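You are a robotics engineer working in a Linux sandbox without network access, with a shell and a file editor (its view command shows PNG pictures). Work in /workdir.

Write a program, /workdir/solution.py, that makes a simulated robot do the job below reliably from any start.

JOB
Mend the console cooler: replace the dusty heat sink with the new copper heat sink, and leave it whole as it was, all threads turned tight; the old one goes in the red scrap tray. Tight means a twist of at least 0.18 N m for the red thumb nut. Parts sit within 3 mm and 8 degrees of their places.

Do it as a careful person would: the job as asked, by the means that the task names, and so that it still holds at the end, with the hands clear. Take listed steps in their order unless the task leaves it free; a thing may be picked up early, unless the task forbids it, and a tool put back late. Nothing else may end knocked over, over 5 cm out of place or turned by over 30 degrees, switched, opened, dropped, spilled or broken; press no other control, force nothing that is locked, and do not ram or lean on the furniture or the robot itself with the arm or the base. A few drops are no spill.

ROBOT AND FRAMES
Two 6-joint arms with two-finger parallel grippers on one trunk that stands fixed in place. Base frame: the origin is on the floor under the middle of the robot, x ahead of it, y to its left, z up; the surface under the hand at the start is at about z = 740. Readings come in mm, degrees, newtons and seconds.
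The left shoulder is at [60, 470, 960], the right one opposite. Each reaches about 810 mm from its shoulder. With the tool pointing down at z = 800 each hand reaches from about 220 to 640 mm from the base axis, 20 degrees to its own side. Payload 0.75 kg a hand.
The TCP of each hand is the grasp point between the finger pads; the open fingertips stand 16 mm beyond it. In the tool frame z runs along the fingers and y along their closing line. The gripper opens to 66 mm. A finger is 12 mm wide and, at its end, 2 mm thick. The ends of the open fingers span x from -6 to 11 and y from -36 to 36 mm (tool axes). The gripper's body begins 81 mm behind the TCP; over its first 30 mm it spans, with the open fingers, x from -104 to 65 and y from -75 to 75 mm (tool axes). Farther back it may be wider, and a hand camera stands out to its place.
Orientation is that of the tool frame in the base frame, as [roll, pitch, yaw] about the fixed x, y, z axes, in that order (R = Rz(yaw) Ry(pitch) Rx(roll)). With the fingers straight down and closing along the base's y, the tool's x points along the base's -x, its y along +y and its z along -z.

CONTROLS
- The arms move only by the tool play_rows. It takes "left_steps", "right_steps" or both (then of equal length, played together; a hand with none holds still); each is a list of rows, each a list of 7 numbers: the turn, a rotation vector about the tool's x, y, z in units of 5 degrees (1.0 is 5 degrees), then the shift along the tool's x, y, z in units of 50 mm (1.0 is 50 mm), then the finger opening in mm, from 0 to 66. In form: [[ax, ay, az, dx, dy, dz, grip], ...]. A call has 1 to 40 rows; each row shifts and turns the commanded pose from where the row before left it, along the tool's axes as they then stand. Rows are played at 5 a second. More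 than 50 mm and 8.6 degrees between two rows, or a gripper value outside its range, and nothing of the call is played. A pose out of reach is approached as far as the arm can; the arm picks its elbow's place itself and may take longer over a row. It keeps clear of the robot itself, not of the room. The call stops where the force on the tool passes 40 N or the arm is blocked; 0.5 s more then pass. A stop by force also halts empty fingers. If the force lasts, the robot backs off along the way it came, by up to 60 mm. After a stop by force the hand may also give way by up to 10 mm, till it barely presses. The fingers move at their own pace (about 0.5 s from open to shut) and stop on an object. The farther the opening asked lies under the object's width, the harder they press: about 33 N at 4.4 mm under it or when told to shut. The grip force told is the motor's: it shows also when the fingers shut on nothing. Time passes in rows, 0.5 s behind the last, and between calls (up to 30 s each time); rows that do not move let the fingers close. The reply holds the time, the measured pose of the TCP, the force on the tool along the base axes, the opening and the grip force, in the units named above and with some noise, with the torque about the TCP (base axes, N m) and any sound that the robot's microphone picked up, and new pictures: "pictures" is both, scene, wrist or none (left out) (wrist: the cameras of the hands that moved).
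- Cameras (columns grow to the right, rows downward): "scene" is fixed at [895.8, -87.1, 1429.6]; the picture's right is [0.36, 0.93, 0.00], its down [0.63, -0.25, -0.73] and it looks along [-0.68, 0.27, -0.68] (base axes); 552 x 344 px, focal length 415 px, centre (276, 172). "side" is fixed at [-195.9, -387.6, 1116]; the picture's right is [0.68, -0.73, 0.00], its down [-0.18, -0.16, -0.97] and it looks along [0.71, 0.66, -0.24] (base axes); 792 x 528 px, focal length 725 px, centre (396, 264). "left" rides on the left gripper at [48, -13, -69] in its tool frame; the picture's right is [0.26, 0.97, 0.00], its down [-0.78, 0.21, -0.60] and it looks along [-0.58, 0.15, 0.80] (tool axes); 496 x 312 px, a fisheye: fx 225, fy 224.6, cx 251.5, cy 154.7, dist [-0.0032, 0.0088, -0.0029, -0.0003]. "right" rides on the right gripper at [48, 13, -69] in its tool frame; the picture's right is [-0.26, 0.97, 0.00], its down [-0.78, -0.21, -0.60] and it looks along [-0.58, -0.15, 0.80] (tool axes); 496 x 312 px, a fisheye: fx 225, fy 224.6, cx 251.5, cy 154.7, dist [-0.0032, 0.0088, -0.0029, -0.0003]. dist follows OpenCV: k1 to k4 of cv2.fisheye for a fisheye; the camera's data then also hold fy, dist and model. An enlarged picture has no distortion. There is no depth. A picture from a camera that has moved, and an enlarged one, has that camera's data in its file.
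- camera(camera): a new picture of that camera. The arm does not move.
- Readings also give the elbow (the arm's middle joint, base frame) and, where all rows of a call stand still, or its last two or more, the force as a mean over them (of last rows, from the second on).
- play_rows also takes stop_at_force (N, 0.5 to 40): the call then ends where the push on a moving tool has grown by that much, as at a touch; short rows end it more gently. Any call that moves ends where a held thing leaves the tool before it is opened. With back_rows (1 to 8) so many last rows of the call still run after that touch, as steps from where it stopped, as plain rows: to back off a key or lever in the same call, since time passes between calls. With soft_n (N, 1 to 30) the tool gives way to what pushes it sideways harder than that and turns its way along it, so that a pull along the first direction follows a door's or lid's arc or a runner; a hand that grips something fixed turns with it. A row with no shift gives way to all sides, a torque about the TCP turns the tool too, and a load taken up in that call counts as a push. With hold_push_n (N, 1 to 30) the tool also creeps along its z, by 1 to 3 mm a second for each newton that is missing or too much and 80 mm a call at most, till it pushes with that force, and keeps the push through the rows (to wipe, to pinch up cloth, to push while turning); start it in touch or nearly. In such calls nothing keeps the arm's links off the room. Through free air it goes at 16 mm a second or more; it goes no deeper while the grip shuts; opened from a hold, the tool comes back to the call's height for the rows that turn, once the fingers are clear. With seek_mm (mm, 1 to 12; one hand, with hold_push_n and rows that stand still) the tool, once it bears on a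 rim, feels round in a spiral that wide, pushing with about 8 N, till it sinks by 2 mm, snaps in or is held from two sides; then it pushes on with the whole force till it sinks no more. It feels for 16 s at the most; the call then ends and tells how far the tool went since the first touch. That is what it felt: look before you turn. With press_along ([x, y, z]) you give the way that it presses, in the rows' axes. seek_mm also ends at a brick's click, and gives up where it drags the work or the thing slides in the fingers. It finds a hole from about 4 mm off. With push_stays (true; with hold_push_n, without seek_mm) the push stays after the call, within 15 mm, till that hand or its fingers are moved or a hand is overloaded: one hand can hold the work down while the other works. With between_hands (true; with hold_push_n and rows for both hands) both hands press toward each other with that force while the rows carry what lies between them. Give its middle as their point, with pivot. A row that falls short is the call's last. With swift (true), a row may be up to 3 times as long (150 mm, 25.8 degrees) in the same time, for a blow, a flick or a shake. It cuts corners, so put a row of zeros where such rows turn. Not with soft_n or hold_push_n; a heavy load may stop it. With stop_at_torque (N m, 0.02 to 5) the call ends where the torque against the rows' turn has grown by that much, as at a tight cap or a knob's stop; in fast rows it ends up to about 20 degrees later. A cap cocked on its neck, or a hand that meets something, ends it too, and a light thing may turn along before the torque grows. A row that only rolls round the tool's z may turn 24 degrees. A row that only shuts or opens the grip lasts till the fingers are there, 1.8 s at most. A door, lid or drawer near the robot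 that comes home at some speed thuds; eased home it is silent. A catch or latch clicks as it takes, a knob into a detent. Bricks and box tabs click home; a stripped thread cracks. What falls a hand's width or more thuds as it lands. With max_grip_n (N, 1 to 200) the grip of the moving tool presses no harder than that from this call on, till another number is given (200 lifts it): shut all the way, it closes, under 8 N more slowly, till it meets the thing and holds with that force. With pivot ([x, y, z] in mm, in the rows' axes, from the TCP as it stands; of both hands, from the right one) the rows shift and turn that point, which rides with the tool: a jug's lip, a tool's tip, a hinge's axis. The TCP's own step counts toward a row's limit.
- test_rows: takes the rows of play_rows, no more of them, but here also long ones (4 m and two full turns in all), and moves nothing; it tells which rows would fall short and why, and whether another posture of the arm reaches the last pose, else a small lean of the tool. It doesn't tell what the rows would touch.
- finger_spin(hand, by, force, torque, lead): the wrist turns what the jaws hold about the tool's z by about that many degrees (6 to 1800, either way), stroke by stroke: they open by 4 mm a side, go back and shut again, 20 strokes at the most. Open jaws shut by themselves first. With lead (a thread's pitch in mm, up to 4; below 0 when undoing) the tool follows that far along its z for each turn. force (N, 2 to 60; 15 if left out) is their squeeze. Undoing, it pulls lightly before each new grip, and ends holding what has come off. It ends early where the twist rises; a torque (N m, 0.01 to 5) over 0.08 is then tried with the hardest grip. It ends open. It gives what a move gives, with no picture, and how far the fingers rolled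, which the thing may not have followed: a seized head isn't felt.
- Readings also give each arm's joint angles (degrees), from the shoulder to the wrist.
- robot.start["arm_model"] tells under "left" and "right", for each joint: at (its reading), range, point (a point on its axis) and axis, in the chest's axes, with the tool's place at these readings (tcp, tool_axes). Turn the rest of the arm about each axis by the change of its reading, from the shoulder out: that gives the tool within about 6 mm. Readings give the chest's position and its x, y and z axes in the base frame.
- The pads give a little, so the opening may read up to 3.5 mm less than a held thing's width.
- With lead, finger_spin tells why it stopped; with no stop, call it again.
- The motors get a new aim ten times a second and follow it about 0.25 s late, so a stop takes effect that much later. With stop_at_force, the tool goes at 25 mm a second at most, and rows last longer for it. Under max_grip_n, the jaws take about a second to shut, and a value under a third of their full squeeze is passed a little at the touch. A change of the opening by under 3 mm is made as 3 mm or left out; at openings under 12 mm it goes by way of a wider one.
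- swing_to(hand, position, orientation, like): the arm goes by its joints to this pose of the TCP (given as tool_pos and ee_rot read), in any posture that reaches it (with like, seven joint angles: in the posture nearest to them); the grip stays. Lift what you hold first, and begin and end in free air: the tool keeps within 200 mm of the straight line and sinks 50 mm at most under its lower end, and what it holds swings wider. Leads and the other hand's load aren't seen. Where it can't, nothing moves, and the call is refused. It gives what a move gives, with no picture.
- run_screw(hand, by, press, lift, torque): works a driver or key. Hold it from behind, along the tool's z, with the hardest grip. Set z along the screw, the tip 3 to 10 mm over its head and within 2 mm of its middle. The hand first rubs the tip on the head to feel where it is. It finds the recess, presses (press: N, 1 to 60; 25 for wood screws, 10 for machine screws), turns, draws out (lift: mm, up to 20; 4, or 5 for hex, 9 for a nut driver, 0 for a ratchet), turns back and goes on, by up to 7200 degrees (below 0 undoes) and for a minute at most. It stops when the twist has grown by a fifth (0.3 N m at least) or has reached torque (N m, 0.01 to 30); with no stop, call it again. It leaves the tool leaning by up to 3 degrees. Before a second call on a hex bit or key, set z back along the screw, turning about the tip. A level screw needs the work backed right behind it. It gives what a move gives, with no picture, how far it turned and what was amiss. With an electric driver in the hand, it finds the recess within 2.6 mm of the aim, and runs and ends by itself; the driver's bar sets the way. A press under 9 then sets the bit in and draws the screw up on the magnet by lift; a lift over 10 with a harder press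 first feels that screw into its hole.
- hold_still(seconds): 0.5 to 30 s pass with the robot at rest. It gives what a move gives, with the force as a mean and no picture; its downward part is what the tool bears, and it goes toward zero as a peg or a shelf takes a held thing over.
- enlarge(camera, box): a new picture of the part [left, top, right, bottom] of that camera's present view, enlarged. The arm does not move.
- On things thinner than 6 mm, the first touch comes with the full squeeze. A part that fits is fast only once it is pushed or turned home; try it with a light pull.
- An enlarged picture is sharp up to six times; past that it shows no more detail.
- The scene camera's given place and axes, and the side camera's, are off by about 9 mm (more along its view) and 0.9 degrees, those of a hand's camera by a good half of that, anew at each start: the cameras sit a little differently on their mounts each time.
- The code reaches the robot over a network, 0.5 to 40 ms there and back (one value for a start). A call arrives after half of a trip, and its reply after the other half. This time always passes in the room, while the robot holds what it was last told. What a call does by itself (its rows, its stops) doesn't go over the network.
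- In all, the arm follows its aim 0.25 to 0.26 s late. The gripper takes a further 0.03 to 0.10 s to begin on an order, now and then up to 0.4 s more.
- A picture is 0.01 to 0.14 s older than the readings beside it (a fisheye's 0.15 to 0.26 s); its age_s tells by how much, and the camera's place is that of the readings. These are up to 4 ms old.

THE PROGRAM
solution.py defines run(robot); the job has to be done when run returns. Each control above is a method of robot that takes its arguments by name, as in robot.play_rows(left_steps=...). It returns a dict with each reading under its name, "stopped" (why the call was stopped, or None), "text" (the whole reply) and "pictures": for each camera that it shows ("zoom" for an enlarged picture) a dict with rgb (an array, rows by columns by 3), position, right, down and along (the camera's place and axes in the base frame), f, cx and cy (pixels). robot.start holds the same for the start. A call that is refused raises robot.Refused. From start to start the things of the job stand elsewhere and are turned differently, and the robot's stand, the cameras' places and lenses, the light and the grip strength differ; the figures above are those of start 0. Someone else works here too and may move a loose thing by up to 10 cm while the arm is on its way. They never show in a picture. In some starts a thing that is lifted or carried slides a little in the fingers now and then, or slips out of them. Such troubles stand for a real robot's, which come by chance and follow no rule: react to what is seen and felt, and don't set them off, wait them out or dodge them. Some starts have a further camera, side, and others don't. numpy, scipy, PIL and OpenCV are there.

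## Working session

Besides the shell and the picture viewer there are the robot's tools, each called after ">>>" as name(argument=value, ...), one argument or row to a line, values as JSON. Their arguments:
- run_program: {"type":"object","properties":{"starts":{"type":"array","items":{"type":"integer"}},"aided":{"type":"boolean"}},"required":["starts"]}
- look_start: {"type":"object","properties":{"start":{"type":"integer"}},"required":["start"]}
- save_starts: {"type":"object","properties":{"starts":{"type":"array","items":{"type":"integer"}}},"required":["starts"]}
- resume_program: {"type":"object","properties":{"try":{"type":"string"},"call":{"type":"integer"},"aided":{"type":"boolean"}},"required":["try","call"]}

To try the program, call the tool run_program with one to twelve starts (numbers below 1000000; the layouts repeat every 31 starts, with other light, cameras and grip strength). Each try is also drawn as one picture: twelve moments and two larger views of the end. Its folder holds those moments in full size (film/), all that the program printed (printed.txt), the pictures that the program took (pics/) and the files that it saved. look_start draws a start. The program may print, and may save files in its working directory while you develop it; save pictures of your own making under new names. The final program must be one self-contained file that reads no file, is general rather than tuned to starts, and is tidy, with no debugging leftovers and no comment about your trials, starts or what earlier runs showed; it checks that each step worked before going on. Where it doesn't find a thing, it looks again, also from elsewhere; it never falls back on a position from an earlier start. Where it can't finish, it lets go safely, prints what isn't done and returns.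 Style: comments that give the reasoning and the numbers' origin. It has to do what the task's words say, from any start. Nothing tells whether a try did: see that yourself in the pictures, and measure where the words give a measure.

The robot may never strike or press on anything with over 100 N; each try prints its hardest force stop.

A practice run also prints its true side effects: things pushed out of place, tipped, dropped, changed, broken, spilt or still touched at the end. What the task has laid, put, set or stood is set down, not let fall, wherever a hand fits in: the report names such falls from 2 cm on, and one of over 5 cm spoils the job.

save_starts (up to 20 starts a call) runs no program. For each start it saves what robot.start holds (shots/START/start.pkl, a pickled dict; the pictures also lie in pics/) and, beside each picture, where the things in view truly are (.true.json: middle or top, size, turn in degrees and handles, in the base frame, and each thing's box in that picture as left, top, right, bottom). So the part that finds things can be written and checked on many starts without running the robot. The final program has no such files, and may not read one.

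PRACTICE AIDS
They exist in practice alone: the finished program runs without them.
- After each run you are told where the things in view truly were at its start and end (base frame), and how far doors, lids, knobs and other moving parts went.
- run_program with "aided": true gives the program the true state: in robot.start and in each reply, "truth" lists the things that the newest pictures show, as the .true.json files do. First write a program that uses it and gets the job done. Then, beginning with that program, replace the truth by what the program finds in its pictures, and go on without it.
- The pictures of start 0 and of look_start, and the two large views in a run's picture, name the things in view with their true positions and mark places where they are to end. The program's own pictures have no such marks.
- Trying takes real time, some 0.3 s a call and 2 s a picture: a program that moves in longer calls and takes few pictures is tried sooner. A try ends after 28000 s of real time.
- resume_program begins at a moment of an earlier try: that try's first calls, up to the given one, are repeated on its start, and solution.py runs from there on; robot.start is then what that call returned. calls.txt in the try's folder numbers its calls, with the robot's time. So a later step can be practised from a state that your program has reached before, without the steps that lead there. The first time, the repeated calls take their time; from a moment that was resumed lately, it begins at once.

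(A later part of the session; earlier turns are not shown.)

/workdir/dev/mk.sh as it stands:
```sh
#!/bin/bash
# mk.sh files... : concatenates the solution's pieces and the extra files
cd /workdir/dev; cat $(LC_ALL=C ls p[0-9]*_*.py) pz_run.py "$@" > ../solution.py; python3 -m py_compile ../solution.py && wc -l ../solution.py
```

```bash
cd /workdir/dev; cat p7_eyes.py
```

```text
# ---------------------------------------------------------------------------
# The workplace: where everything is, and how that is found out
# ---------------------------------------------------------------------------

HIGH = 1040.0               # the TCP's height for looking round: over the leaflet's top
FOUND = 0.5                 # share of a thing's edges that a fit has to find


def upright(point, yaw=0.0):
    """Tool pose with the fingers straight down."""
    return shift(*point) @ rot_z(yaw) @ rot_y(180)


def raised(T, by):
    return shift(z=by) @ T


def leaned(T, point, towards, angle):
    """T turned about the point, so that what is above the point leans towards a place."""
    axis = np.cross((0, 0, 1), np.asarray(towards) - point)
    return shift(*point) @ pose(turn=angle * axis / norm(axis)) @ shift(*-np.asarray(point)) @ T


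class Workplace:
    def __init__(self, robot):
        self.robot = robot
        self.arms = [Arm(robot, 'left'), Arm(robot, 'right')]
        self.arm = None         # the one at work; the other waits at its own side
        self.things = make_things()
        (self.board, self.console, self.tray, self.dusty, self.copper,
         self.collar, self.fan, self.bar, *self.nuts) = self.things
        for part in (self.dusty, self.collar, self.fan, self.bar, *self.nuts):
            part.seated = True
        self.held = None        # the thing in the fingers
        self.in_hand = None     # and its pose in the tool's frame
        self.fixtures = [(stand_shape(), np.eye(4))]
        self.leaflet = None     # its pose
        # Bare ground, in cells of 2 mm in the board's frame: from the board's near edge (the
        # table ends there) to behind the leaflet's foot, and 140 mm beyond either end.
        self.xs, self.ys = np.arange(-450.0, 451, 2), np.arange(-120.0, 341, 2)
        self.bare, self.seen = np.zeros((2, len(self.ys), len(self.xs)), bool)

    # --- getting about ---

    def go(self, *poses, **options):
        """Moves the working arm through free air."""
        if not self.arm.move(*poses, **options):
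            raise Trouble(f'the {self.arm.side} arm was stopped: {self.arm.reply["stopped"]}')

    def go_home(self, arm):
        self.arm = arm
        home = upright((300, np.sign(SHOULDER[arm.side][1]) * 380, HIGH))
        self.travel(arm.rolled(home, 0), HIGH)

    def use(self, arm):
        """Makes this the working arm, and calibrates it as soon as the console is known."""
        if arm is not self.arm:
            self.go_home(self.arm)
            self.arm = arm
        if not arm.calibrated and self.console.T is not None:
            self.calibrate()

    def travel(self, T, level):
        """Up to the level, across, and down to the pose; round the leaflet's corner if need be."""
        way = [raised(end, max(level - end[2, 3], 0)) for end in (self.arm.tool, T)]
        if self.leaflet is not None and level < HIGH - 1:
            behind = [max(apply(inv(self.leaflet), end[:3, 3])[1] + 30, 0) for end in way]
            way[1:1] = [shift(*-depth * self.leaflet[:3, 1]) @ end
                        for depth, end in zip(behind, way) if depth]
        self.go(*way, T)

    def view_pose(self, arm, point, height, yaw=None, roll=0.0, lean=0):
        """A pose, leaning no more than it must, that shows the point clear of the fingers.

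        The view is free between the tool's own direction and 29 degrees from it. The point is
        put at 14 degrees; the camera sits 48 mm beside the TCP and 69 mm behind it.
        """
        for angle in range(lean, 46, 3):
            far = (height - point[2]) / np.cos(np.radians(angle))
            T = leaned(upright(point + (0, 0, far), yaw or 0.0), point, SHOULDER[arm.side], angle)
            for T in [arm.rolled(T, roll)] if yaw is None else [T, T @ rot_z(180)]:
                T = T @ shift(0.25 * (far + 69) - 48)
                if arm.reaches(T, 5):
                    return T
        return None

    # --- seeing things ---

    def place(self, thing, T):
        """Notes a thing's pose. What sits in the console goes with it."""
        if thing is self.console:
            for part in self.things:
                if part.seated:
                    part.T = T @ (part.seat if part.T is None else inv(thing.T) @ part.T)
        thing.T = T

    def in_front(self):
        """The fingers and what they hold, as fit_shape takes what may hide a thing."""
        hand = inv(self.arm.mount)
        return ([(fingers_shape(self.arm.opening), hand, 1.5)]
                + ([(self.held.shape, hand @ self.in_hand, 1.5)] if self.held else []))

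    def screens(self, view, thing):
        """All that may hide the thing: the hand, and whatever reaches higher than its foot."""
        foot = -np.inf if thing.T is None else thing.T[2, 3] + 2
        return self.in_front() + [
            (other.shape, inv(view.pose) @ other.T, 0.0) for other in self.things[1:]
            if other not in (thing, self.held) and other.T is not None
            and other.T[2, 3] + other.size[2] > foot]

    def close_up(self, points, margin):
        """A picture enlarged on the points, with margin mm round them."""
        lens = self.arm.lens
        points = apply(inv(self.arm.camera), points)
        pixels, size = lens.project(points), np.array(lens.rgb.shape[1::-1])
        scale = lens.f / np.linalg.norm(points, axis=1).mean()
        # A field of less than 125 mm would show ridges and bevels that the shapes lack.
        side = min(max(np.ptp(pixels, axis=0).max() + 2 * margin * scale, 125 * scale), size[1])
        corner = np.clip((pixels.min(0) + pixels.max(0) - side) / 2, 0, size - side)
        return self.arm.picture([int(c) for c in (*corner, *(corner + side))])

    def fit(self, view, thing, guesses, sigma):
        """The best fit of the thing from any of the guesses, in the base frame."""
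        others = self.screens(view, thing)

        def attempt(guess, sigma):
            T = inv(view.pose) @ guess
            return fit_shape(view, thing.shape, T, T @ shift(z=thing.size[2]), sigma, others)

        best = max((attempt(guess, sigma) for guess in guesses), key=lambda fit: fit.share)
        if thing in (self.dusty, self.copper):      # the fit may have locked on one fin off
            best = max([attempt(view.pose @ best.T @ shift(k * FIN_PITCH), np.minimum(sigma, 1.5))
                        for k in (-1, 0, 1)], key=lambda fit: fit.share)
        elif max(sigma[:3]) > 4:
            best = attempt(view.pose @ best.T, np.minimum(sigma, 2.5))
        best.T = view.pose @ best.T
        return best

    def see_console(self, view, spread=3.0):
        """Takes the console's pose from the picture: it is loose, and slides easily."""
        for sigma in (spread, 10.0):
            fit = self.fit(view, self.console, [self.console.T],
                           (sigma, sigma, 1.5, 0.4, 0.4, sigma / 2))
            if fit.share > FOUND:
                return self.place(self.console, fit.T)
        raise Lost(self.console)

    def see(self, thing, spread):
        """Takes a close look at a thing that should lie within spread mm of where it is noted."""
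        view = self.close_up(apply(thing.T, thing.corners()), 2 * spread + 5)
        turn = np.degrees(2 * spread / norm(thing.size[:2]))
        tilt = 0.5 if thing in self.nuts else 2
        height, tilt = (spread / 2, spread) if thing.askew else (1, tilt)
        fit = self.fit(view, thing, [thing.T], (spread, spread, height, tilt, tilt, turn))
        if fit.share < thing.least:
            raise Lost(thing)
        # A fit's tilt is uncertain by a degree or two; so little means that it lies flat.
        flat = shift(*fit.T[:3, 3]) @ rot_z(yaw_of(fit.T))
        top = shift(z=thing.size[2])
        self.place(thing, fit.T if tilt_of(fit.T) > 4 else shift(*(fit.T @ top - flat @ top)[:3, 3]) @ flat)

    def see_held(self, view):
        """Where the thing sits in the fingers. It can slide, and turn about their closing line."""
        thing, hand = self.held, inv(self.arm.mount)
        others = self.in_front()[:1]
        for spread in (2.0, 6.0):
            pitch = spread * (0.3 if thing in self.nuts else 2)     # a nut's tilt hardly shows
            fits = [fit_shape(view, thing.shape, hand @ self.in_hand @ shift(k * FIN_PITCH),
                              hand @ shift(3, 0, 12), (spread, 0.5, spread, 0.5, pitch, 1), others)
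                    for k in ((0, -1, 1) if thing in (self.dusty, self.copper) else (0,))]
            fit = max(fits, key=lambda fit: fit.share)
            if fit.share > thing.least:
                self.in_hand = inv(hand) @ fit.T
                return
        raise Trouble(f'the {thing.name} does not show in the fingers')

    def look_at_console(self):
        view = self.close_up(apply(self.console.T, self.console.corners()), 0)
        self.see_console(view)
        return view

    # --- finding things ---

    def level_at(self, point):
        """The height of the ground there."""
        if self.board.T is None:
            return BOARD
        on_board = np.abs(apply(inv(self.board.T), point)[:2]) < self.board.size[:2] / 2
        return BOARD if on_board.all() else TABLE

    def in_console(self, place):
        return (np.abs(apply(inv(self.console.T), place[:3, 3])[:2]) < (108, 88)).all()

    def candidates(self, view, thing, middle, radius, screens=()):
        """(score, pose) of what looks like the thing, best first. A part that has fallen may also
        lie on the console's circuit board, or on what is built up there."""
        cell = 3.0 if thing.size[0] > 200 else 2.0 if radius > 250 else 1.5
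        span = np.arange(-radius, radius, cell)

        def at(level):
            return TopView(view, shift(*middle[:2], level + thing.size[2]), span, span,
                           screens).matches(thing)

        found = at(TABLE if thing is self.board else BOARD)
        if thing.askew:
            found = [match for match in found if not self.in_console(match[1])]
            for height in {19.0, thing.seat[2, 3]}:
                found += [match for match in at(BOARD + height) if self.in_console(match[1])]
        return sorted(found, key=lambda match: -match[0])[:4]

    def spot(self, view, thing, middle, radius=240, least=0.05):
        """Whether the thing shows in the working hand's wide picture. If so, it is noted."""
        twins = {self.nuts[0]: self.nuts[1], self.nuts[1]: self.nuts[0], self.dusty: self.copper,
                 self.copper: self.dusty}
        for score, guess in self.candidates(view, thing, middle, radius, self.in_front()):
            twin = twins[thing].T if thing in twins else None
            if score < least or twin is not None and norm(twin[:2, 3] - guess[:2, 3]) < 24:
                continue
            if abs(guess[2, 3] - BOARD) < 1:
                guess[2, 3] = self.level_at(guess[:3, 3])
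            close = view if thing is self.board else self.close_up(apply(guess, thing.corners()), 25)
            guesses, sigma = [guess], (6, 6, 3, 1, 1, 4)
            if thing is self.console:       # under glare its outline may match any way round
                guesses = [guess @ rot_z(90 * k) for k in range(4)]
                sigma = (8, 8, 2, 0.5, 0.5, 4) if self.arm.calibrated else (10, 10, 10, 3, 3, 4)
            elif thing in (self.dusty, self.copper):
                guesses, sigma = [guess @ rot_z(30 * k) for k in range(6)], (6, 6, 3, 6, 6, 10)
            elif thing.askew:
                guesses, sigma = [guess, raised(guess, 8)], (6, 6, 5, 8, 8, 5)
            fit = self.fit(close, thing, guesses, sigma)
            # Seen from above, over half of a thing's edges show; a fit that hides them is wrong.
            if fit.share > thing.least and fit.count > 0.35 * len(thing.shape.points):
                if thing.T is not None:     # of its like-looking poses, the one nearest the last
                    turned = yaw_of(inv(fit.T) @ thing.T)
                    fit.T = fit.T @ rot_z(turned - wrap(turned, thing.period))
                self.place(thing, fit.T)
                return True
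        return False

    def places_to_look(self, thing):
        """Where it was, then where the fixed cameras see its like, then all over."""
        if thing.T is not None:
            yield thing.T[:3, 3]
        self.go_home(self.arm)
        for name in ('scene', 'side'):
            if name in self.robot.start['pictures']:
                view = View(self.robot.camera(camera=name)['pictures'][name])
                view.pose = view.told
                yield from (T[:3, 3] for _, T in self.candidates(view, thing, (400, 0), 500)[:2])
        yield from ((x, y, BOARD) for x in (330, 500) for y in (0, -250, 250, -450, 450))

    def look_down_on(self, point):
        """Brings a hand's camera high over the point, and tells whether one could go there."""
        point = np.array((*point[:2], BOARD))
        if not self.held and (not self.arm.calibrated or self.view_pose(self.arm, point, HIGH) is None):
            self.use(min(self.arms, key=lambda arm: norm(SHOULDER[arm.side] - point)))
        T = self.view_pose(self.arm, point, HIGH)
        if T is not None:
            self.travel(T, HIGH)
        return T is not None

    def find(self, thing):
        for point in self.places_to_look(thing):
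            if self.look_down_on(point) and self.spot(self.arm.picture(), thing, point):
                return
        raise Trouble(f'the {thing.name} is nowhere to be seen')

    # --- calibration ---

    def calibrate(self):
        """Finds where the camera sits on the hand, and the errors of the joints' zeros.

        The fingers give the first. The second follows from views of the console from all
        round, for it lies level and still. The second arm is fitted to the first one's console.
        """
        arm, console = self.arm, self.console
        known = any(other.calibrated for other in self.arms)
        start, mount, sights = shift(*console.T[:2, 3], BOARD) @ rot_z(yaw_of(console.T)), None, []

        def misfits(x):
            C, lens = start @ pose(x[12:15], (0, 0, x[15])), mount @ pose(x[6:9], x[9:12])
            # A degree counts as 3 mm, which it is at the distance of the views.
            gaps = [six(inv(forward(arm.side, q + x[:6])) @ C @ inv(lens @ T)) * (1, 1, 1, 3, 3, 3)
                    for q, T in sights]
            trust = (0.7, 0.7, 0.7, 0.5) if known else (50, 50, 0.7, 20)
            return np.concatenate([*gaps, x / np.r_[[5] * 6, [1] * 3, [0.5] * 3, trust]])

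        for x, height, roll, lean in ((0, 230, 0, 0), (-30, 215, 100, 0), (40, 175, -60, 9),
                                      (0, 190, -150, 0), (0, 165, 20, 0)):
            T = self.view_pose(arm, apply(console.T, (x, 0, 30)), BOARD + height, None, roll, lean)
            if T is None:
                continue
            self.travel(T, BOARD + 165)
            if mount is None:
                mount = arm.mount = self.see_fingers()
            view = self.close_up(apply(console.T, console.corners()), 10)
            # Errors of the joints turn the whole view about the hand.
            seen, hand = inv(view.pose) @ console.T, inv(arm.mount)
            for spread in (12 if len(sights) < 2 else 5, 2.5):
                self.place(console, view.pose @ seen)
                fit = fit_shape(view, console.shape, seen, hand, [spread] * 3 + [spread / 4] * 3,
                                self.screens(view, console))
                seen = fit.T
            if fit.share > FOUND:
                sights.append((arm.read_q, seen))
            x = least_squares(misfits, np.zeros(16)).x
            arm.zeros, arm.mount = x[:6], mount @ pose(x[6:9], x[9:12])
            self.place(console, start @ pose(x[12:15], (0, 0, x[15])))
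        if len(sights) < 3 or np.abs(misfits(x)).max() > 4:
            raise Lost(console)
        arm.calibrated = True

    def see_fingers(self):
        """The camera's pose on the hand. Its turn is told well, its place only to some mm."""
        arm = self.arm
        view, T = arm.picture((130, 50, 370, 290)), inv(arm.mount)
        for spread in (7, 2):
            fit = fit_shape(view, fingers_shape(min(arm.opening, OPEN)), T, T @ shift(*arm.mount[:3, 3]),
                            [spread] * 3 + [0.4] * 3)
            T = fit.T
        return inv(T) if fit.share > FOUND else arm.mount

    # --- the first look round ---

    def survey(self):
        for arm in self.arms:
            self.go_home(arm)
        self.find(self.console)
        self.use(self.arm)
        self.travel(self.view_pose(self.arm, self.console.T[:3, 3], HIGH, yaw_of(self.console.T) + 90),
                    HIGH)
        if not self.spot(self.arm.picture(), self.board, self.console.T[:3, 3], 520):
            self.find(self.board)
        if self.board.T[0, 1] < 0:          # its y is to point away from the robot
            self.board.T = self.board.T @ rot_z(180)
        self.board.T = shift(*self.board.T[:2, 3], TABLE) @ rot_z(yaw_of(self.board.T))
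        for x, y in ((-300, -10), (-60, 180), (260, 170), (220, 0)):
            point = apply(self.board.T, (x, y, 12))
            T = self.view_pose(self.arm, point, HIGH, yaw_of(self.board.T) + 90)
            if T is not None:
                self.travel(T, HIGH)
                view = self.arm.picture()
                bare, seen = self.ground_in(view)
                self.bare, self.seen = self.bare | bare, self.seen | seen
                for thing in (self.tray, self.copper):
                    if thing.T is None:
                        self.spot(view, thing, point, least=0.12)
        self.bare = ndimage.binary_closing(np.pad(self.bare, 2, 'edge'))[2:-2, 2:-2]    # grain
        self.find_leaflet()
        for thing in (self.tray, self.copper):
            if thing.T is None:
                self.find(thing)

    def ground_in(self, view):
        """The cells that show bare board or mat (no edges, and their colour), and all that show."""
        top = TopView(view, self.board.T @ shift(z=6), self.xs, self.ys, self.in_front())
        x, y = np.meshgrid(self.xs, self.ys)
        plain = ndimage.binary_erosion(top.seen & (np.abs(top.edges) < 0.35), border_value=1)
        on_board, bare = (np.abs(x) < 310) & (np.abs(y) < 120), np.zeros_like(plain)
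        for zone, colour in ((on_board, self.board.colour), (~on_board, (-0.2, 0.2, 4.5))):
            alike = plain & zone & (top.likeness(colour) > 0.25)
            if alike.any():
                usual = np.median(top.colour[alike], axis=0)
                bare |= plain & zone & (top.likeness(usual, (0.08, 0.08, 0.6)) > 0.25)
        return bare, top.seen

    def strike_off(self, thing, place):
        """Notes that the ground under that pose is not bare after all."""
        x, y = np.meshgrid(self.xs, self.ys)
        cells = apply(inv(place) @ self.board.T, np.stack([x, y, 0 * x], -1))[..., :2]
        self.bare &= (np.abs(cells) > thing.size[:2] / 2 + (10, 20)).any(-1)

    def find_leaflet(self):
        """Its foot is the line behind the board with bare mat before it and none behind it."""
        covered = np.where(self.bare, -1, self.seen * 1) * (self.ys > 130)[:, None]
        across, back = np.mgrid[-200:201:20, -22.5:60:15].reshape(2, -1)
        x, y, yaw = np.mgrid[-200:201:10, 130:300:4, -24:25:2].reshape(3, -1, 1)
        spots = x + 1j * y + (across + 1j * back) * np.exp(1j * np.radians(yaw))
        cells = [(spots.imag - self.ys[0]) / 2, (spots.real - self.xs[0]) / 2]
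        best = (ndimage.map_coordinates(covered, cells, order=0) @ np.sign(back)).argmax()
        self.leaflet = self.board.T @ pose((x[best, 0], y[best, 0], 0), (0, 0, yaw[best, 0]))
        self.fixtures[1:] = [(leaflet_shape(), self.leaflet)]
```

```bash
cd /workdir/dev; cat p8_plan.py pz_run.py
```

```text
# ---------------------------------------------------------------------------
# Planning: which arm, which grasp, and where a part is laid down
# ---------------------------------------------------------------------------

def grasp_of(thing, turn, lean):
    """The tool's pose in the thing's frame. It leans about the closing line, so the pads lie flat.

    A nut is held on the tool's axis, so that rolling spins it true; all else in the middle of
    the pads.
    """
    tips = thing.tips + 5 * abs(np.sin(np.radians(lean)))
    return (rot_z(turn) @ shift(z=tips) @ rot_y(180 + lean)
            @ shift(-0.5 if thing.period == 1 else -2.8, 0, -16))


def opening_for(thing):
    return min(thing.size[1] + 14, OPEN)


class Planner(Workplace):
    def clearance(self, arm, T, thing):
        """The room round the open hand at that pose, the thing it is after left aside."""
        hand = hand_shape(opening_for(thing), arm.mount[:3, 3])
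        room = apply(T, hand.corners)[:, 2].min() - TABLE
        for shape, place in self.fixtures + [(other.shape, other.T) for other in self.things
                                             if other is not thing and other.T is not None]:
            points = np.vstack([shape.edges_from((1000, 0, 0))[0][::2], shape.corners])
            room = min(room, hand.distance(apply(inv(T) @ place, points)),
                       shape.distance(apply(inv(place) @ T, hand.corners)))
        return room

    def can_hold(self, arm, thing, place, grasp, room=2.0, spare=4.0):
        """Whether the arm can hold the thing at that place, and lift it clear of it."""
        T = place @ grasp
        lift = 15 + (thing.entry if self.in_console(place) else 0)
        return (arm.reaches(T, spare) and arm.reaches(raised(T, lift), spare)
                and self.clearance(arm, T, thing) >= room)

    def grasps(self, thing, places, room):
        """(arm, grasp, place) that suit any of the places: upright ones and the working arm first."""
        turns = range(0, 360, 30 if thing in self.nuts else 180)
        choices = sorted(((abs(lean) + (0 if arm is self.arm else 6 if arm.calibrated else 14),
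                           k, turn, lean) for k, arm in enumerate(self.arms) for turn in turns
                          for lean in range(-45, 46, 3)))
        for _, group in itertools.groupby(choices, key=lambda choice: choice[0]):
            options = [(self.arms[k], grasp_of(thing, turn, lean), place)
                       for _, k, turn, lean in group for place in places]
            options = [o for o in options if o[0].reaches(o[2] @ o[1])]
            options.sort(key=lambda o: abs(joints(o[0].side, o[2] @ o[1])[5]))
            yield from (o for o in options if self.can_hold(o[0], thing, o[2], o[1], room))

    def seats(self, thing):
        """Its poses in the console. The new sink may go either way round, a nut any way."""
        turns = range(0, 360, 30) if thing in self.nuts else (0, 180) if thing is self.copper else (0,)
        return [self.console.T @ thing.seat @ rot_z(turn) for turn in turns]

    def tray_places(self):
        """Poses on the tray's floor: in the middle, or drawn 14 mm towards a side or corner."""
        return [self.tray.T @ pose((x, y, 4), (0, 0, turn)) for x, y, step in
                [(0, 0, 15)] + [(x, y, 90) for x in (-14, 14) for y in (-14, 14)]
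                for turn in range(0, 360, step)]

    def free_spots(self, thing):
        """Poses on bare ground with room for the thing and the fingers, the handiest first."""
        free, to_board = self.bare.astype(np.uint8), inv(self.board.T)
        for other in self.things[1:]:
            for place in (other.T, other.spot):
                if other is not thing and place is not None:
                    size = other.size[:2] + (6, 6 if other in (self.console, self.tray) else 24)
                    corners = apply(to_board @ place, [(*c, 0) for c in rect(0, 0, *size)])[:, :2]
                    cv2.fillConvexPoly(free, np.int32((corners - (self.xs[0], self.ys[0])) / 2), 0)
        near = (self.console.T if thing.spot is None else thing.spot)[:2, 3]
        spots = []
        for turn in range(0, 180, 15):
            fits = []
            for margin in ((8, 24), (28, 44)):      # just enough, and with room to spare
                cells = apply(rot_z(turn), [(*c, 0) for c in rect(0, 0, *(thing.size[:2] + margin) / 2)])
                kernel = cv2.fillConvexPoly(np.zeros((91, 91), np.uint8), np.int32(cells[:, :2] + 45.5), 1)
                fits.append(cv2.erode(free, kernel, borderType=cv2.BORDER_CONSTANT, borderValue=0))
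            for row, column in 4 * np.argwhere(fits[0][::4, ::4]):
                point = apply(self.board.T, (self.xs[column], self.ys[row], 0))
                cost = norm(point[:2] - near) + (0 if fits[1][row, column] else 200)
                spots.append((cost, turn, *point[:2], self.level_at(point)))
        for _, turn, *point in sorted(spots):
            for half in (0, 180):
                yield pose(point, (0, 0, yaw_of(self.board.T) + turn + half))

    def parking(self, arm, thing, grasp, room):
        """Free spots where the arm can lay the thing down, with no roll near its stops."""
        for spot in self.free_spots(thing):
            if (arm.reaches(spot @ grasp, 25) and abs(joints(arm.side, spot @ grasp)[5]) < 150
                    and self.can_hold(arm, thing, spot, grasp, room)):
                yield spot

    def plan(self, thing, goals):
        """(arm, grasp, place, whether that is a goal) for the next move of the thing.

        With no goals, the place is a free spot. If no one grasp suits both where the thing lies
        and a goal, it is a free spot from which another grasp does.
        """
        for room in (2.0, -2.0):
            holds = []
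            for arm, grasp, _ in ([(self.arm, inv(self.in_hand), None)] if self.held
                                  else self.grasps(thing, [thing.T], room)):
                holds.append((arm, grasp))
                if goals is None:
                    for spot in self.parking(arm, thing, grasp, room):
                        return arm, grasp, spot, True
                    continue
                for goal in sorted(goals, key=lambda goal: abs(joints(arm.side, goal @ grasp)[5])
                                   + 5 * norm(goal[:3, 3] - goals[0][:3, 3])):
                    if self.can_hold(arm, thing, goal, grasp, room):
                        return arm, grasp, goal, True
            onward = list(itertools.islice(self.grasps(thing, goals or [], room), 4))
            for arm, grasp in holds[:2] if onward else []:
                for spot in self.parking(arm, thing, grasp, room):
                    if any(self.can_hold(other, thing, spot, regrasp, room + 4, 12)
                           for other, regrasp, _ in onward):
                        return arm, grasp, spot, False
        raise Trouble(f'there is no place for the {thing.name}') if self.held else Lost(thing)


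def run(robot):
    job = Job(robot)
    steps = job.steps()
    for k, (_, *step) in enumerate(steps):
        try:
            job.persist(*step)
        except (Trouble, robot.Refused) as trouble:
            print(f'Stopped, for {trouble}. Not done:', '; '.join(words for words, *_ in steps[k:]))
            return job.clear_away()
    job.clear_away()
    print('The cooler is mended.')
```

```bash
cd /workdir/dev; cat p9_job.py; ./mk.sh x_dbg.py e9.py
```

```text
# ---------------------------------------------------------------------------
# The job
# ---------------------------------------------------------------------------

CARRY = BOARD + 122         # a carried part's foot passes over the nuts on their studs
GRIP = 20                   # N: firm for parts of a few hundred grams, and harmless to the fins
HARDEST = 200               # this limit leaves the grip its full force
END_ROLL = 166              # a stroke on a nut runs from one such roll to the other
PITCH = 1.0                 # of the studs' thread
SHARE = 50                  # degrees for one nut before the other's turn: 0.14 mm of the bar's tilt
TIGHT = 0.28                # N m: 0.18 are asked for, and the wrist's measure is off by up to 0.06


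class Job(Planner):

    # --- feeling the way down ---

    def lower(self, T, heights):
        """Goes down through the heights over the pose. Where it bears, it tells how high it is.

        Each stage starts from the measured pose, which keeps the hand on its line. Bearing on
        something, the hand stays over its aim and the force grows by about 3 N a millimetre.
        """
        arm = self.arm
        for height in heights:
            step = np.clip(norm(raised(T, height)[:3, 3] - arm.tool[:3, 3]) / 2, 1.5, 4)
            done = arm.move(raised(T, height), step=step, free=False)
            self.check_held()
            over = arm.tool[2, 3] - T[2, 3]
            if not done or over - height + (arm.push - 3) / 3 > 4:
                arm.play([arm.slack()])
                return over
        return None

    def centre(self, T, within):
        """Friction leaves a move up to 3 mm off; a few more bring the hand nearer."""
        for _ in range(4):
            off = (inv(T) @ self.arm.tool)[:3, 3]
            if norm(off[:2]) < within and abs(off[2]) < 1.5:
                return
            self.go(T, step=4)

    def check_held(self):
        """Raises Lost if the fingers no longer hold the part."""
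        thing = self.held
        if thing and abs(self.arm.opening + 0.7 - thing.size[1]) > 2.5:
            thing.T, self.held = self.arm.tool @ self.in_hand, None
            raise Lost(thing)

    def go(self, *poses, **options):
        try:
            super().go(*poses, **options)
        finally:
            self.check_held()

    def look_in_hand(self):
        view = self.arm.picture((100, 0, 400, 300))
        self.check_held()
        self.see_held(view)
        return view

    # --- picking up and putting down ---

    def take(self, thing, grasp):
        arm = self.arm
        arm.grip = OPEN
        self.travel(thing.T @ shift(z=50) @ grasp, CARRY + 19)
        for height, spread in ((50, 6.0), (18, 2.0)):
            if height < 50:
                arm.grip = opening_for(thing)
                self.go(thing.T @ shift(z=height) @ grasp, step=10)
            if not thing.seated:
                self.see(thing, spread)
            elif height < 50:
                self.look_at_console()
            if not self.can_hold(arm, thing, thing.T, grasp, -2, 0):
                raise Trouble(f'the {thing.name} cannot be gripped as planned')
        for height in (10, 5):
            self.go(thing.T @ shift(z=height) @ grasp, step=4)
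        if self.lower(thing.T @ grasp, (2, 0)) is not None:
            raise Lost(thing)
        self.centre(thing.T @ grasp, 1.5)
        arm.play([arm.slack(), 0, 0], max_grip_n=GRIP)
        self.held, self.in_hand = thing, inv(grasp)
        self.check_held()
        seated, thing.seated, thing.askew = self.in_console(thing.T), False, False
        start = arm.tool
        for height in (3, 7):
            self.go(raised(start, height), step=2, free=False)
        if seated and thing in self.nuts and self.console_lifted(thing):
            self.go(start, step=2, free=False)
            self.release()
            thing.seated = True
            raise Trouble(f'the {thing.name} is still on its thread')
        free = thing.entry if seated else 0
        for height in np.arange(15, free + 15, 15):
            self.go(raised(start, height), step=4, free=False)
        self.go(raised(start, free + 20), step=6, free=False)

    def console_lifted(self, nut):
        """The console is too light to be felt hanging on a nut, but it shows: by half the lift."""
        view = self.close_up(apply(self.console.T, self.console.corners()), 0)
        fit = self.fit(view, self.console, [self.console.T], (3, 3, 4, 2, 2, 2))
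        return ((fit.T - self.console.T) @ nut.seat)[2, 3] > 3.5

    def carry(self, place, height):
        T = raised(place @ inv(self.in_hand), height)
        self.travel(T, CARRY + T[2, 3] - height - place[2, 3])

    def release(self):
        arm, thing = self.arm, self.held
        thing.T, self.held = arm.tool @ self.in_hand, None
        arm.play([opening_for(thing)])
        self.go(raised(arm.tool, 25), step=6)

    def lay(self, thing, place):
        """Sets the held thing down on the ground or in the tray. The last 45 mm are felt, since
        something as tall as a heat sink may have been put there."""
        in_tray = inv(self.tray.T) @ place
        self.carry(place, 60)
        self.look_in_hand()
        if norm(in_tray[:2, 3]) < 40:
            self.see(self.tray, 6.0)
            place = self.tray.T @ in_tray
        T = place @ inv(self.in_hand)
        self.go(raised(T, 45), step=8)
        over = self.lower(T, (*range(37, 4, -8), *range(2, -11, -3)))
        if over is None or over > 6:
            self.strike_off(thing, place)
            raise Trouble(f'the {thing.name} did not land where the ground should be')
        self.release()

    def seat(self, thing, place):
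        """Puts the held part into the console, and tells whether it went in.

        Part and console are measured in one picture, so most errors of the hand cancel. Chamfers
        and pointed pins take up 1.5 mm. If the part still bears on a rim, it is lifted and tried
        again, later a little to each side.
        """
        in_console, rest = inv(self.console.T) @ place, THREAD * (thing in self.nuts)
        self.carry(place, thing.entry + 14)
        for aside in ((0, 0), (0, 0), (1.2, 0), (-1.2, 0), (0, 1.2), (0, -1.2)):
            self.see_console(self.look_in_hand())
            place = self.console.T @ shift(*aside) @ in_console
            T = place @ inv(self.in_hand)
            if not self.can_hold(self.arm, thing, place, inv(self.in_hand), -2, 0):
                break
            for height in (9, 6, 4, 3.5, 3, 3, 3):
                self.go(raised(T, thing.entry + height), step=3)
                miss = apply(self.arm.tool @ self.in_hand, thing.marks) - apply(place, thing.marks)
                if height <= 4 and np.abs(miss[:, :2]).max() < 0.6:
                    break
            entering = thing.entry + np.arange(1, -8, -2)
            over = self.lower(T, [*entering[entering > rest + 4], *np.arange(entering[-1] - 6, rest + 4, -6),
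                                  *(rest + np.arange(3, -8, -2))])
            if over is not None and abs(over - rest) < 2.5:
                self.release()
                return True
            self.go(raised(T, thing.entry + 12), step=4, free=False)
        return False

    def check_seated(self, thing, place):
        """Whether the part lies in its seat; its pose is noted either way."""
        in_console = inv(self.console.T) @ place @ shift(z=THREAD * (thing in self.nuts))
        view = self.look_at_console()
        seat = self.console.T @ in_console
        fit = self.fit(view, thing, [seat], (2, 2, 2) + (0.5 if thing in self.nuts else 2,) * 3)
        if fit.share < thing.least:
            raise Lost(thing)
        off = six(inv(seat) @ fit.T)
        thing.seated = norm(off[:2]) < 2.2 and abs(off[2]) < 2.2 and norm(off[3:]) < 4
        thing.T, thing.askew = seat if thing.seated else fit.T, not thing.seated
        return thing.seated

    def move_once(self, thing, goals):
        """One pick and place towards one of the poses that goals() lists, or else to a free spot.
        Tells whether the thing has arrived."""
        arm, grasp, place, last = self.plan(thing, goals and goals())
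        if arm is not self.arm:
            self.use(arm)       # its calibration shifts what is noted, so the plan is made anew
            return False
        if not self.held:
            self.take(thing, grasp)
        if not self.in_console(place):
            self.lay(thing, place)
            return last and (goals is None or self.check_in_tray(thing))
        place = min(goals(), key=lambda goal: norm(six(inv(place) @ goal)))
        if self.seat(thing, place):
            return self.check_seated(thing, place)
        self.lay(thing, self.plan(thing, None)[2])      # a new grasp may suit better
        return False

    def fit_part(self, part):
        return self.move_once(part, lambda: self.seats(part))

    def check_in_tray(self, thing, spread=2.5):
        self.see(self.tray, spread)
        self.see(thing, spread)
        off = (inv(self.tray.T) @ thing.T)[:3, 3]
        return np.abs(off[:2]).max() < 30 and off[2] < 10 and tilt_of(thing.T) < 8

    # --- when something goes wrong ---

    def persist(self, attempt, *details):
        """Repeats the attempt till it tells that it has worked, and recovers from its troubles."""
        trouble = None
        for _ in range(10):
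            try:
                if trouble:
                    print('Trying again:', trouble)
                    self.recover(trouble)
                trouble = None
                if attempt(*details):
                    return
            except Trouble as new:
                trouble = new
        raise trouble or Trouble('ten attempts did not do it')

    def back_off(self):
        """Draws the hand up, clear of everything. Fingers that hold no part let go first."""
        arm = self.arm
        if not self.held and arm.grip == 0:
            arm.play([min(arm.opening + 12, OPEN)])
        if arm.tool[2, 3] < CARRY + 19:
            self.go(raised(arm.tool, 25), step=4, free=False)
            self.go(raised(arm.tool, max(CARRY + 19 - arm.tool[2, 3], 0)), step=10)

    def recover(self, trouble):
        self.back_off()
        if isinstance(trouble, Lost):
            thing = trouble.thing
            thing.askew = thing.seat is not None
            if not self.held:
                self.arm.grip = OPEN
            self.find(thing)
            thing.seated = thing in self.nuts and self.on_stud(thing)

    def clear_away(self):
        """Sets down what is held, if that can be done, and clears the hands away."""
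        for last in (self.back_off, lambda: self.held and self.persist(self.move_once, self.held, None),
                     lambda: self.go_home(self.arm)):
            try:
                last()
            except (Trouble, self.robot.Refused) as trouble:
                print('While letting go:', trouble)

    # --- the thumb nuts ---

    def spin_pose(self, arm, nut, roll):
        """The grasp for turning a nut. At the end of its reach the hand leans a little; the round
        nut then rolls between the pads as in a universal joint."""
        head = apply(nut.T, (0, 0, 9))
        for lean in range(13):
            T = leaned(nut.T @ grasp_of(nut, 0, 0) @ shift(0.5), head, SHOULDER[arm.side], lean)
            if all(arm.reaches(raised(arm.rolled(T, 0), height), 2) for height in (0, 25)):
                return arm.rolled(T, roll), lean
        return None, np.inf

    def rise_of(self, nut):
        """How far the nut is taken to stand over its seat."""
        return (inv(self.console.T @ nut.seat) @ nut.T)[2, 3]

    def on_stud(self, nut):
        off = (inv(self.console.T @ nut.seat) @ nut.T)[:3, 3]
        return norm(off[:2]) < 4 and -4 < off[2] < THREAD + 4

    def see_nut(self, nut, turned):
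        """Notes the nut's rise after a turn. The count of the turns tells it better than a picture,
        which is off by up to 0.8 mm; but the picture shows a nut that has not followed."""
        rise = self.rise_of(nut) - turned / 360 * PITCH
        view = self.look_at_console()
        seat = self.console.T @ nut.seat
        fit = self.fit(view, nut, [raised(seat, min(rise, THREAD))], (1, 1, 2, 0.3, 0.3, 1))
        if fit.share < nut.least:
            raise Lost(nut)
        seen = (inv(seat) @ fit.T)[2, 3] + 0.45     # against the shaded side, it fits that much low
        off = seen - min(rise, THREAD)
        nut.T = raised(seat, min(rise + 0.6 * (off - np.clip(off, -0.9, 0.9)), THREAD))
        return seen

    def come_to(self, nut, roll):
        self.use(min(self.arms, key=lambda arm: self.spin_pose(arm, nut, 0)[1]
                     + (0 if arm.calibrated else 4) + 0.5 * (arm is not self.arm)))
        T, _ = self.spin_pose(self.arm, nut, roll)
        if T is None:
            raise Trouble(f'the {nut.name} is out of reach')
        self.arm.grip = opening_for(nut)
        self.travel(raised(T, 25), CARRY + 19)
        self.look_at_console()
        for height in (14, 7, 3):
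            self.go(raised(self.spin_pose(self.arm, nut, roll)[0], height), step=4)

    def grip_nut(self, nut, force):
        self.arm.play([self.arm.slack(), 0, 0], max_grip_n=force)
        if abs(self.arm.opening + 0.7 - nut.size[1]) > 2.5:
            raise Trouble(f'the fingers missed the {nut.name}')

    def stroke(self, nut, by, force):
        """One turn of the wrist on the nut; by > 0 does it up. The hand is centred anew each time,
        since a nut that is held off the axis creeps out of the pads."""
        arm, start = self.arm, -np.sign(by) * END_ROLL
        self.centre(self.spin_pose(arm, nut, start)[0], 0.8)
        self.grip_nut(nut, force)
        if not arm.play(arm.rolls(start, start + by)):
            raise Trouble(f'the fingers slid off the {nut.name}')
        turned = arm.read_q[5] - start
        arm.play([opening_for(nut) - 5, *arm.rolls(arm.read_q[5], start)])
        self.see_nut(nut, turned)

    def undo(self, nut):
        """Turns the nut till it rests on the stud's tip. Only breaking it loose takes force."""
        self.come_to(nut, END_ROLL)
        for _ in range(12):
            rise = self.rise_of(nut)
            self.stroke(nut, -2 * END_ROLL, HARDEST if rise < 0.5 else 12)
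            if rise > THREAD - 0.7:         # that stroke ended well past the thread's end
                return self.go(raised(self.arm.tool, 20), step=6)
        raise Trouble(f'the {nut.name} does not come off')

    def remove_nut(self, nut):
        if nut.seated:
            self.undo(nut)
        return self.move_once(nut, None)

    def run_down(self, nut):
        """Turns the nut down till it just clears the bar. The bar rocks on the fan like a see-saw,
        so neither nut may press on it before the other is there too."""
        self.come_to(nut, -END_ROLL)
        for _ in range(12):
            by = 360 * self.rise_of(nut) / PITCH
            if by < 15:
                self.go(raised(self.arm.tool, 20), step=6)
                return True
            self.stroke(nut, min(by, 2 * END_ROLL), 12)
        nut.seated = False      # it has not caught, so it is lifted and put on anew
        raise Trouble(f'the {nut.name} does not go down its thread')

    def replace_nut(self, nut):
        return (nut.seated or self.fit_part(nut)) and self.run_down(nut)

    def twist_up(self, nut):
        """Turns the nut by a share of what it lacks, and tells whether it took the twist TIGHT.

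        On the nut's corners the pads slip at 0.2 N m; on the next flats they hold 0.4. A hand that
        slips for long rolls off the nut sideways, so it lets go when it has strayed 2.5 mm.
        """
        arm = self.arm
        self.centre(self.spin_pose(arm, nut, -END_ROLL)[0], 0.8)
        friction = 0.0
        for _ in range(3):
            arm.play([arm.aim @ rot_z(3), arm.grip])
            friction += arm.twist / 3
        self.grip_nut(nut, HARDEST)
        start, roll, twist = arm.tool, arm.read_q[5], 0.0
        while (twist < TIGHT and arm.read_q[5] - roll < SHARE and arm.opening > nut.size[1] - 2.5
               and abs((inv(arm.tool) @ start)[0, 3]) < 2.5):
            # The twist grows by 0.009 N m a degree, so these steps pass TIGHT by little.
            if not arm.play([arm.aim @ rot_z(12 if twist < 0.08 else 6), 0, 0]):
                raise Trouble(f'the fingers slid off the {nut.name}')
            twist = arm.twist - friction
        arm.play([opening_for(nut) - 5])
        nut.T = self.console.T @ nut.seat
        if abs(self.see_nut(nut, 0)) > 2:
            raise Trouble(f'the {nut.name} is stuck above the bar')
        self.go(raised(arm.tool, 20), step=6)
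        return twist >= TIGHT

    def tighten(self):
        """The nuts in turn, so that the bar stays level, till both have been found tight and the
        first of them again after that."""
        tight = 0
        for nut in 10 * self.nuts[::-1]:
            self.come_to(nut, -END_ROLL)
            tight = tight + 1 if self.twist_up(nut) else 0
            if tight == 3:
                return True
        raise Trouble('the thumb nuts do not get tight')

    # --- the whole job ---

    def keep_spots(self):
        """The largest parts choose first, lest the small ones break up the room."""
        for part in (self.collar, self.dusty, self.bar, self.fan, *self.nuts):
            part.spot = next(self.parking(self.arm, part, grasp_of(part, 0, 0), 2.0), None)

    def look_round(self):
        self.survey()
        self.keep_spots()
        return True

    def scrap(self):
        return self.move_once(self.dusty, self.tray_places)

    def check_scrap(self):
        """Someone may have moved the tray or the old sink meanwhile."""
        if not self.held:
            self.look_down_on(self.tray.T[:3, 3])
            if self.check_in_tray(self.dusty, 6.0):
                return True
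        return self.scrap()

    def steps(self):
        """(words, method, its arguments) of each step. The leaflet gives the order of the parts."""
        covers = (self.bar, self.fan, self.collar)
        return [('look the workplace over', self.look_round),
                *((f'take off the {nut.name}', self.remove_nut, nut) for nut in self.nuts),
                *((f'take off the {part.name}', self.move_once, part, None) for part in covers),
                ('put the dusty heat sink in the tray', self.scrap),
                *((f'fit the {part.name}', self.fit_part, part) for part in (self.copper, *covers[::-1])),
                *((f'screw on the {nut.name}', self.replace_nut, nut) for nut in self.nuts),
                ('tighten the thumb nuts', self.tighten),
                ('check the scrap tray', self.check_scrap)]
1894 ../solution.py
```

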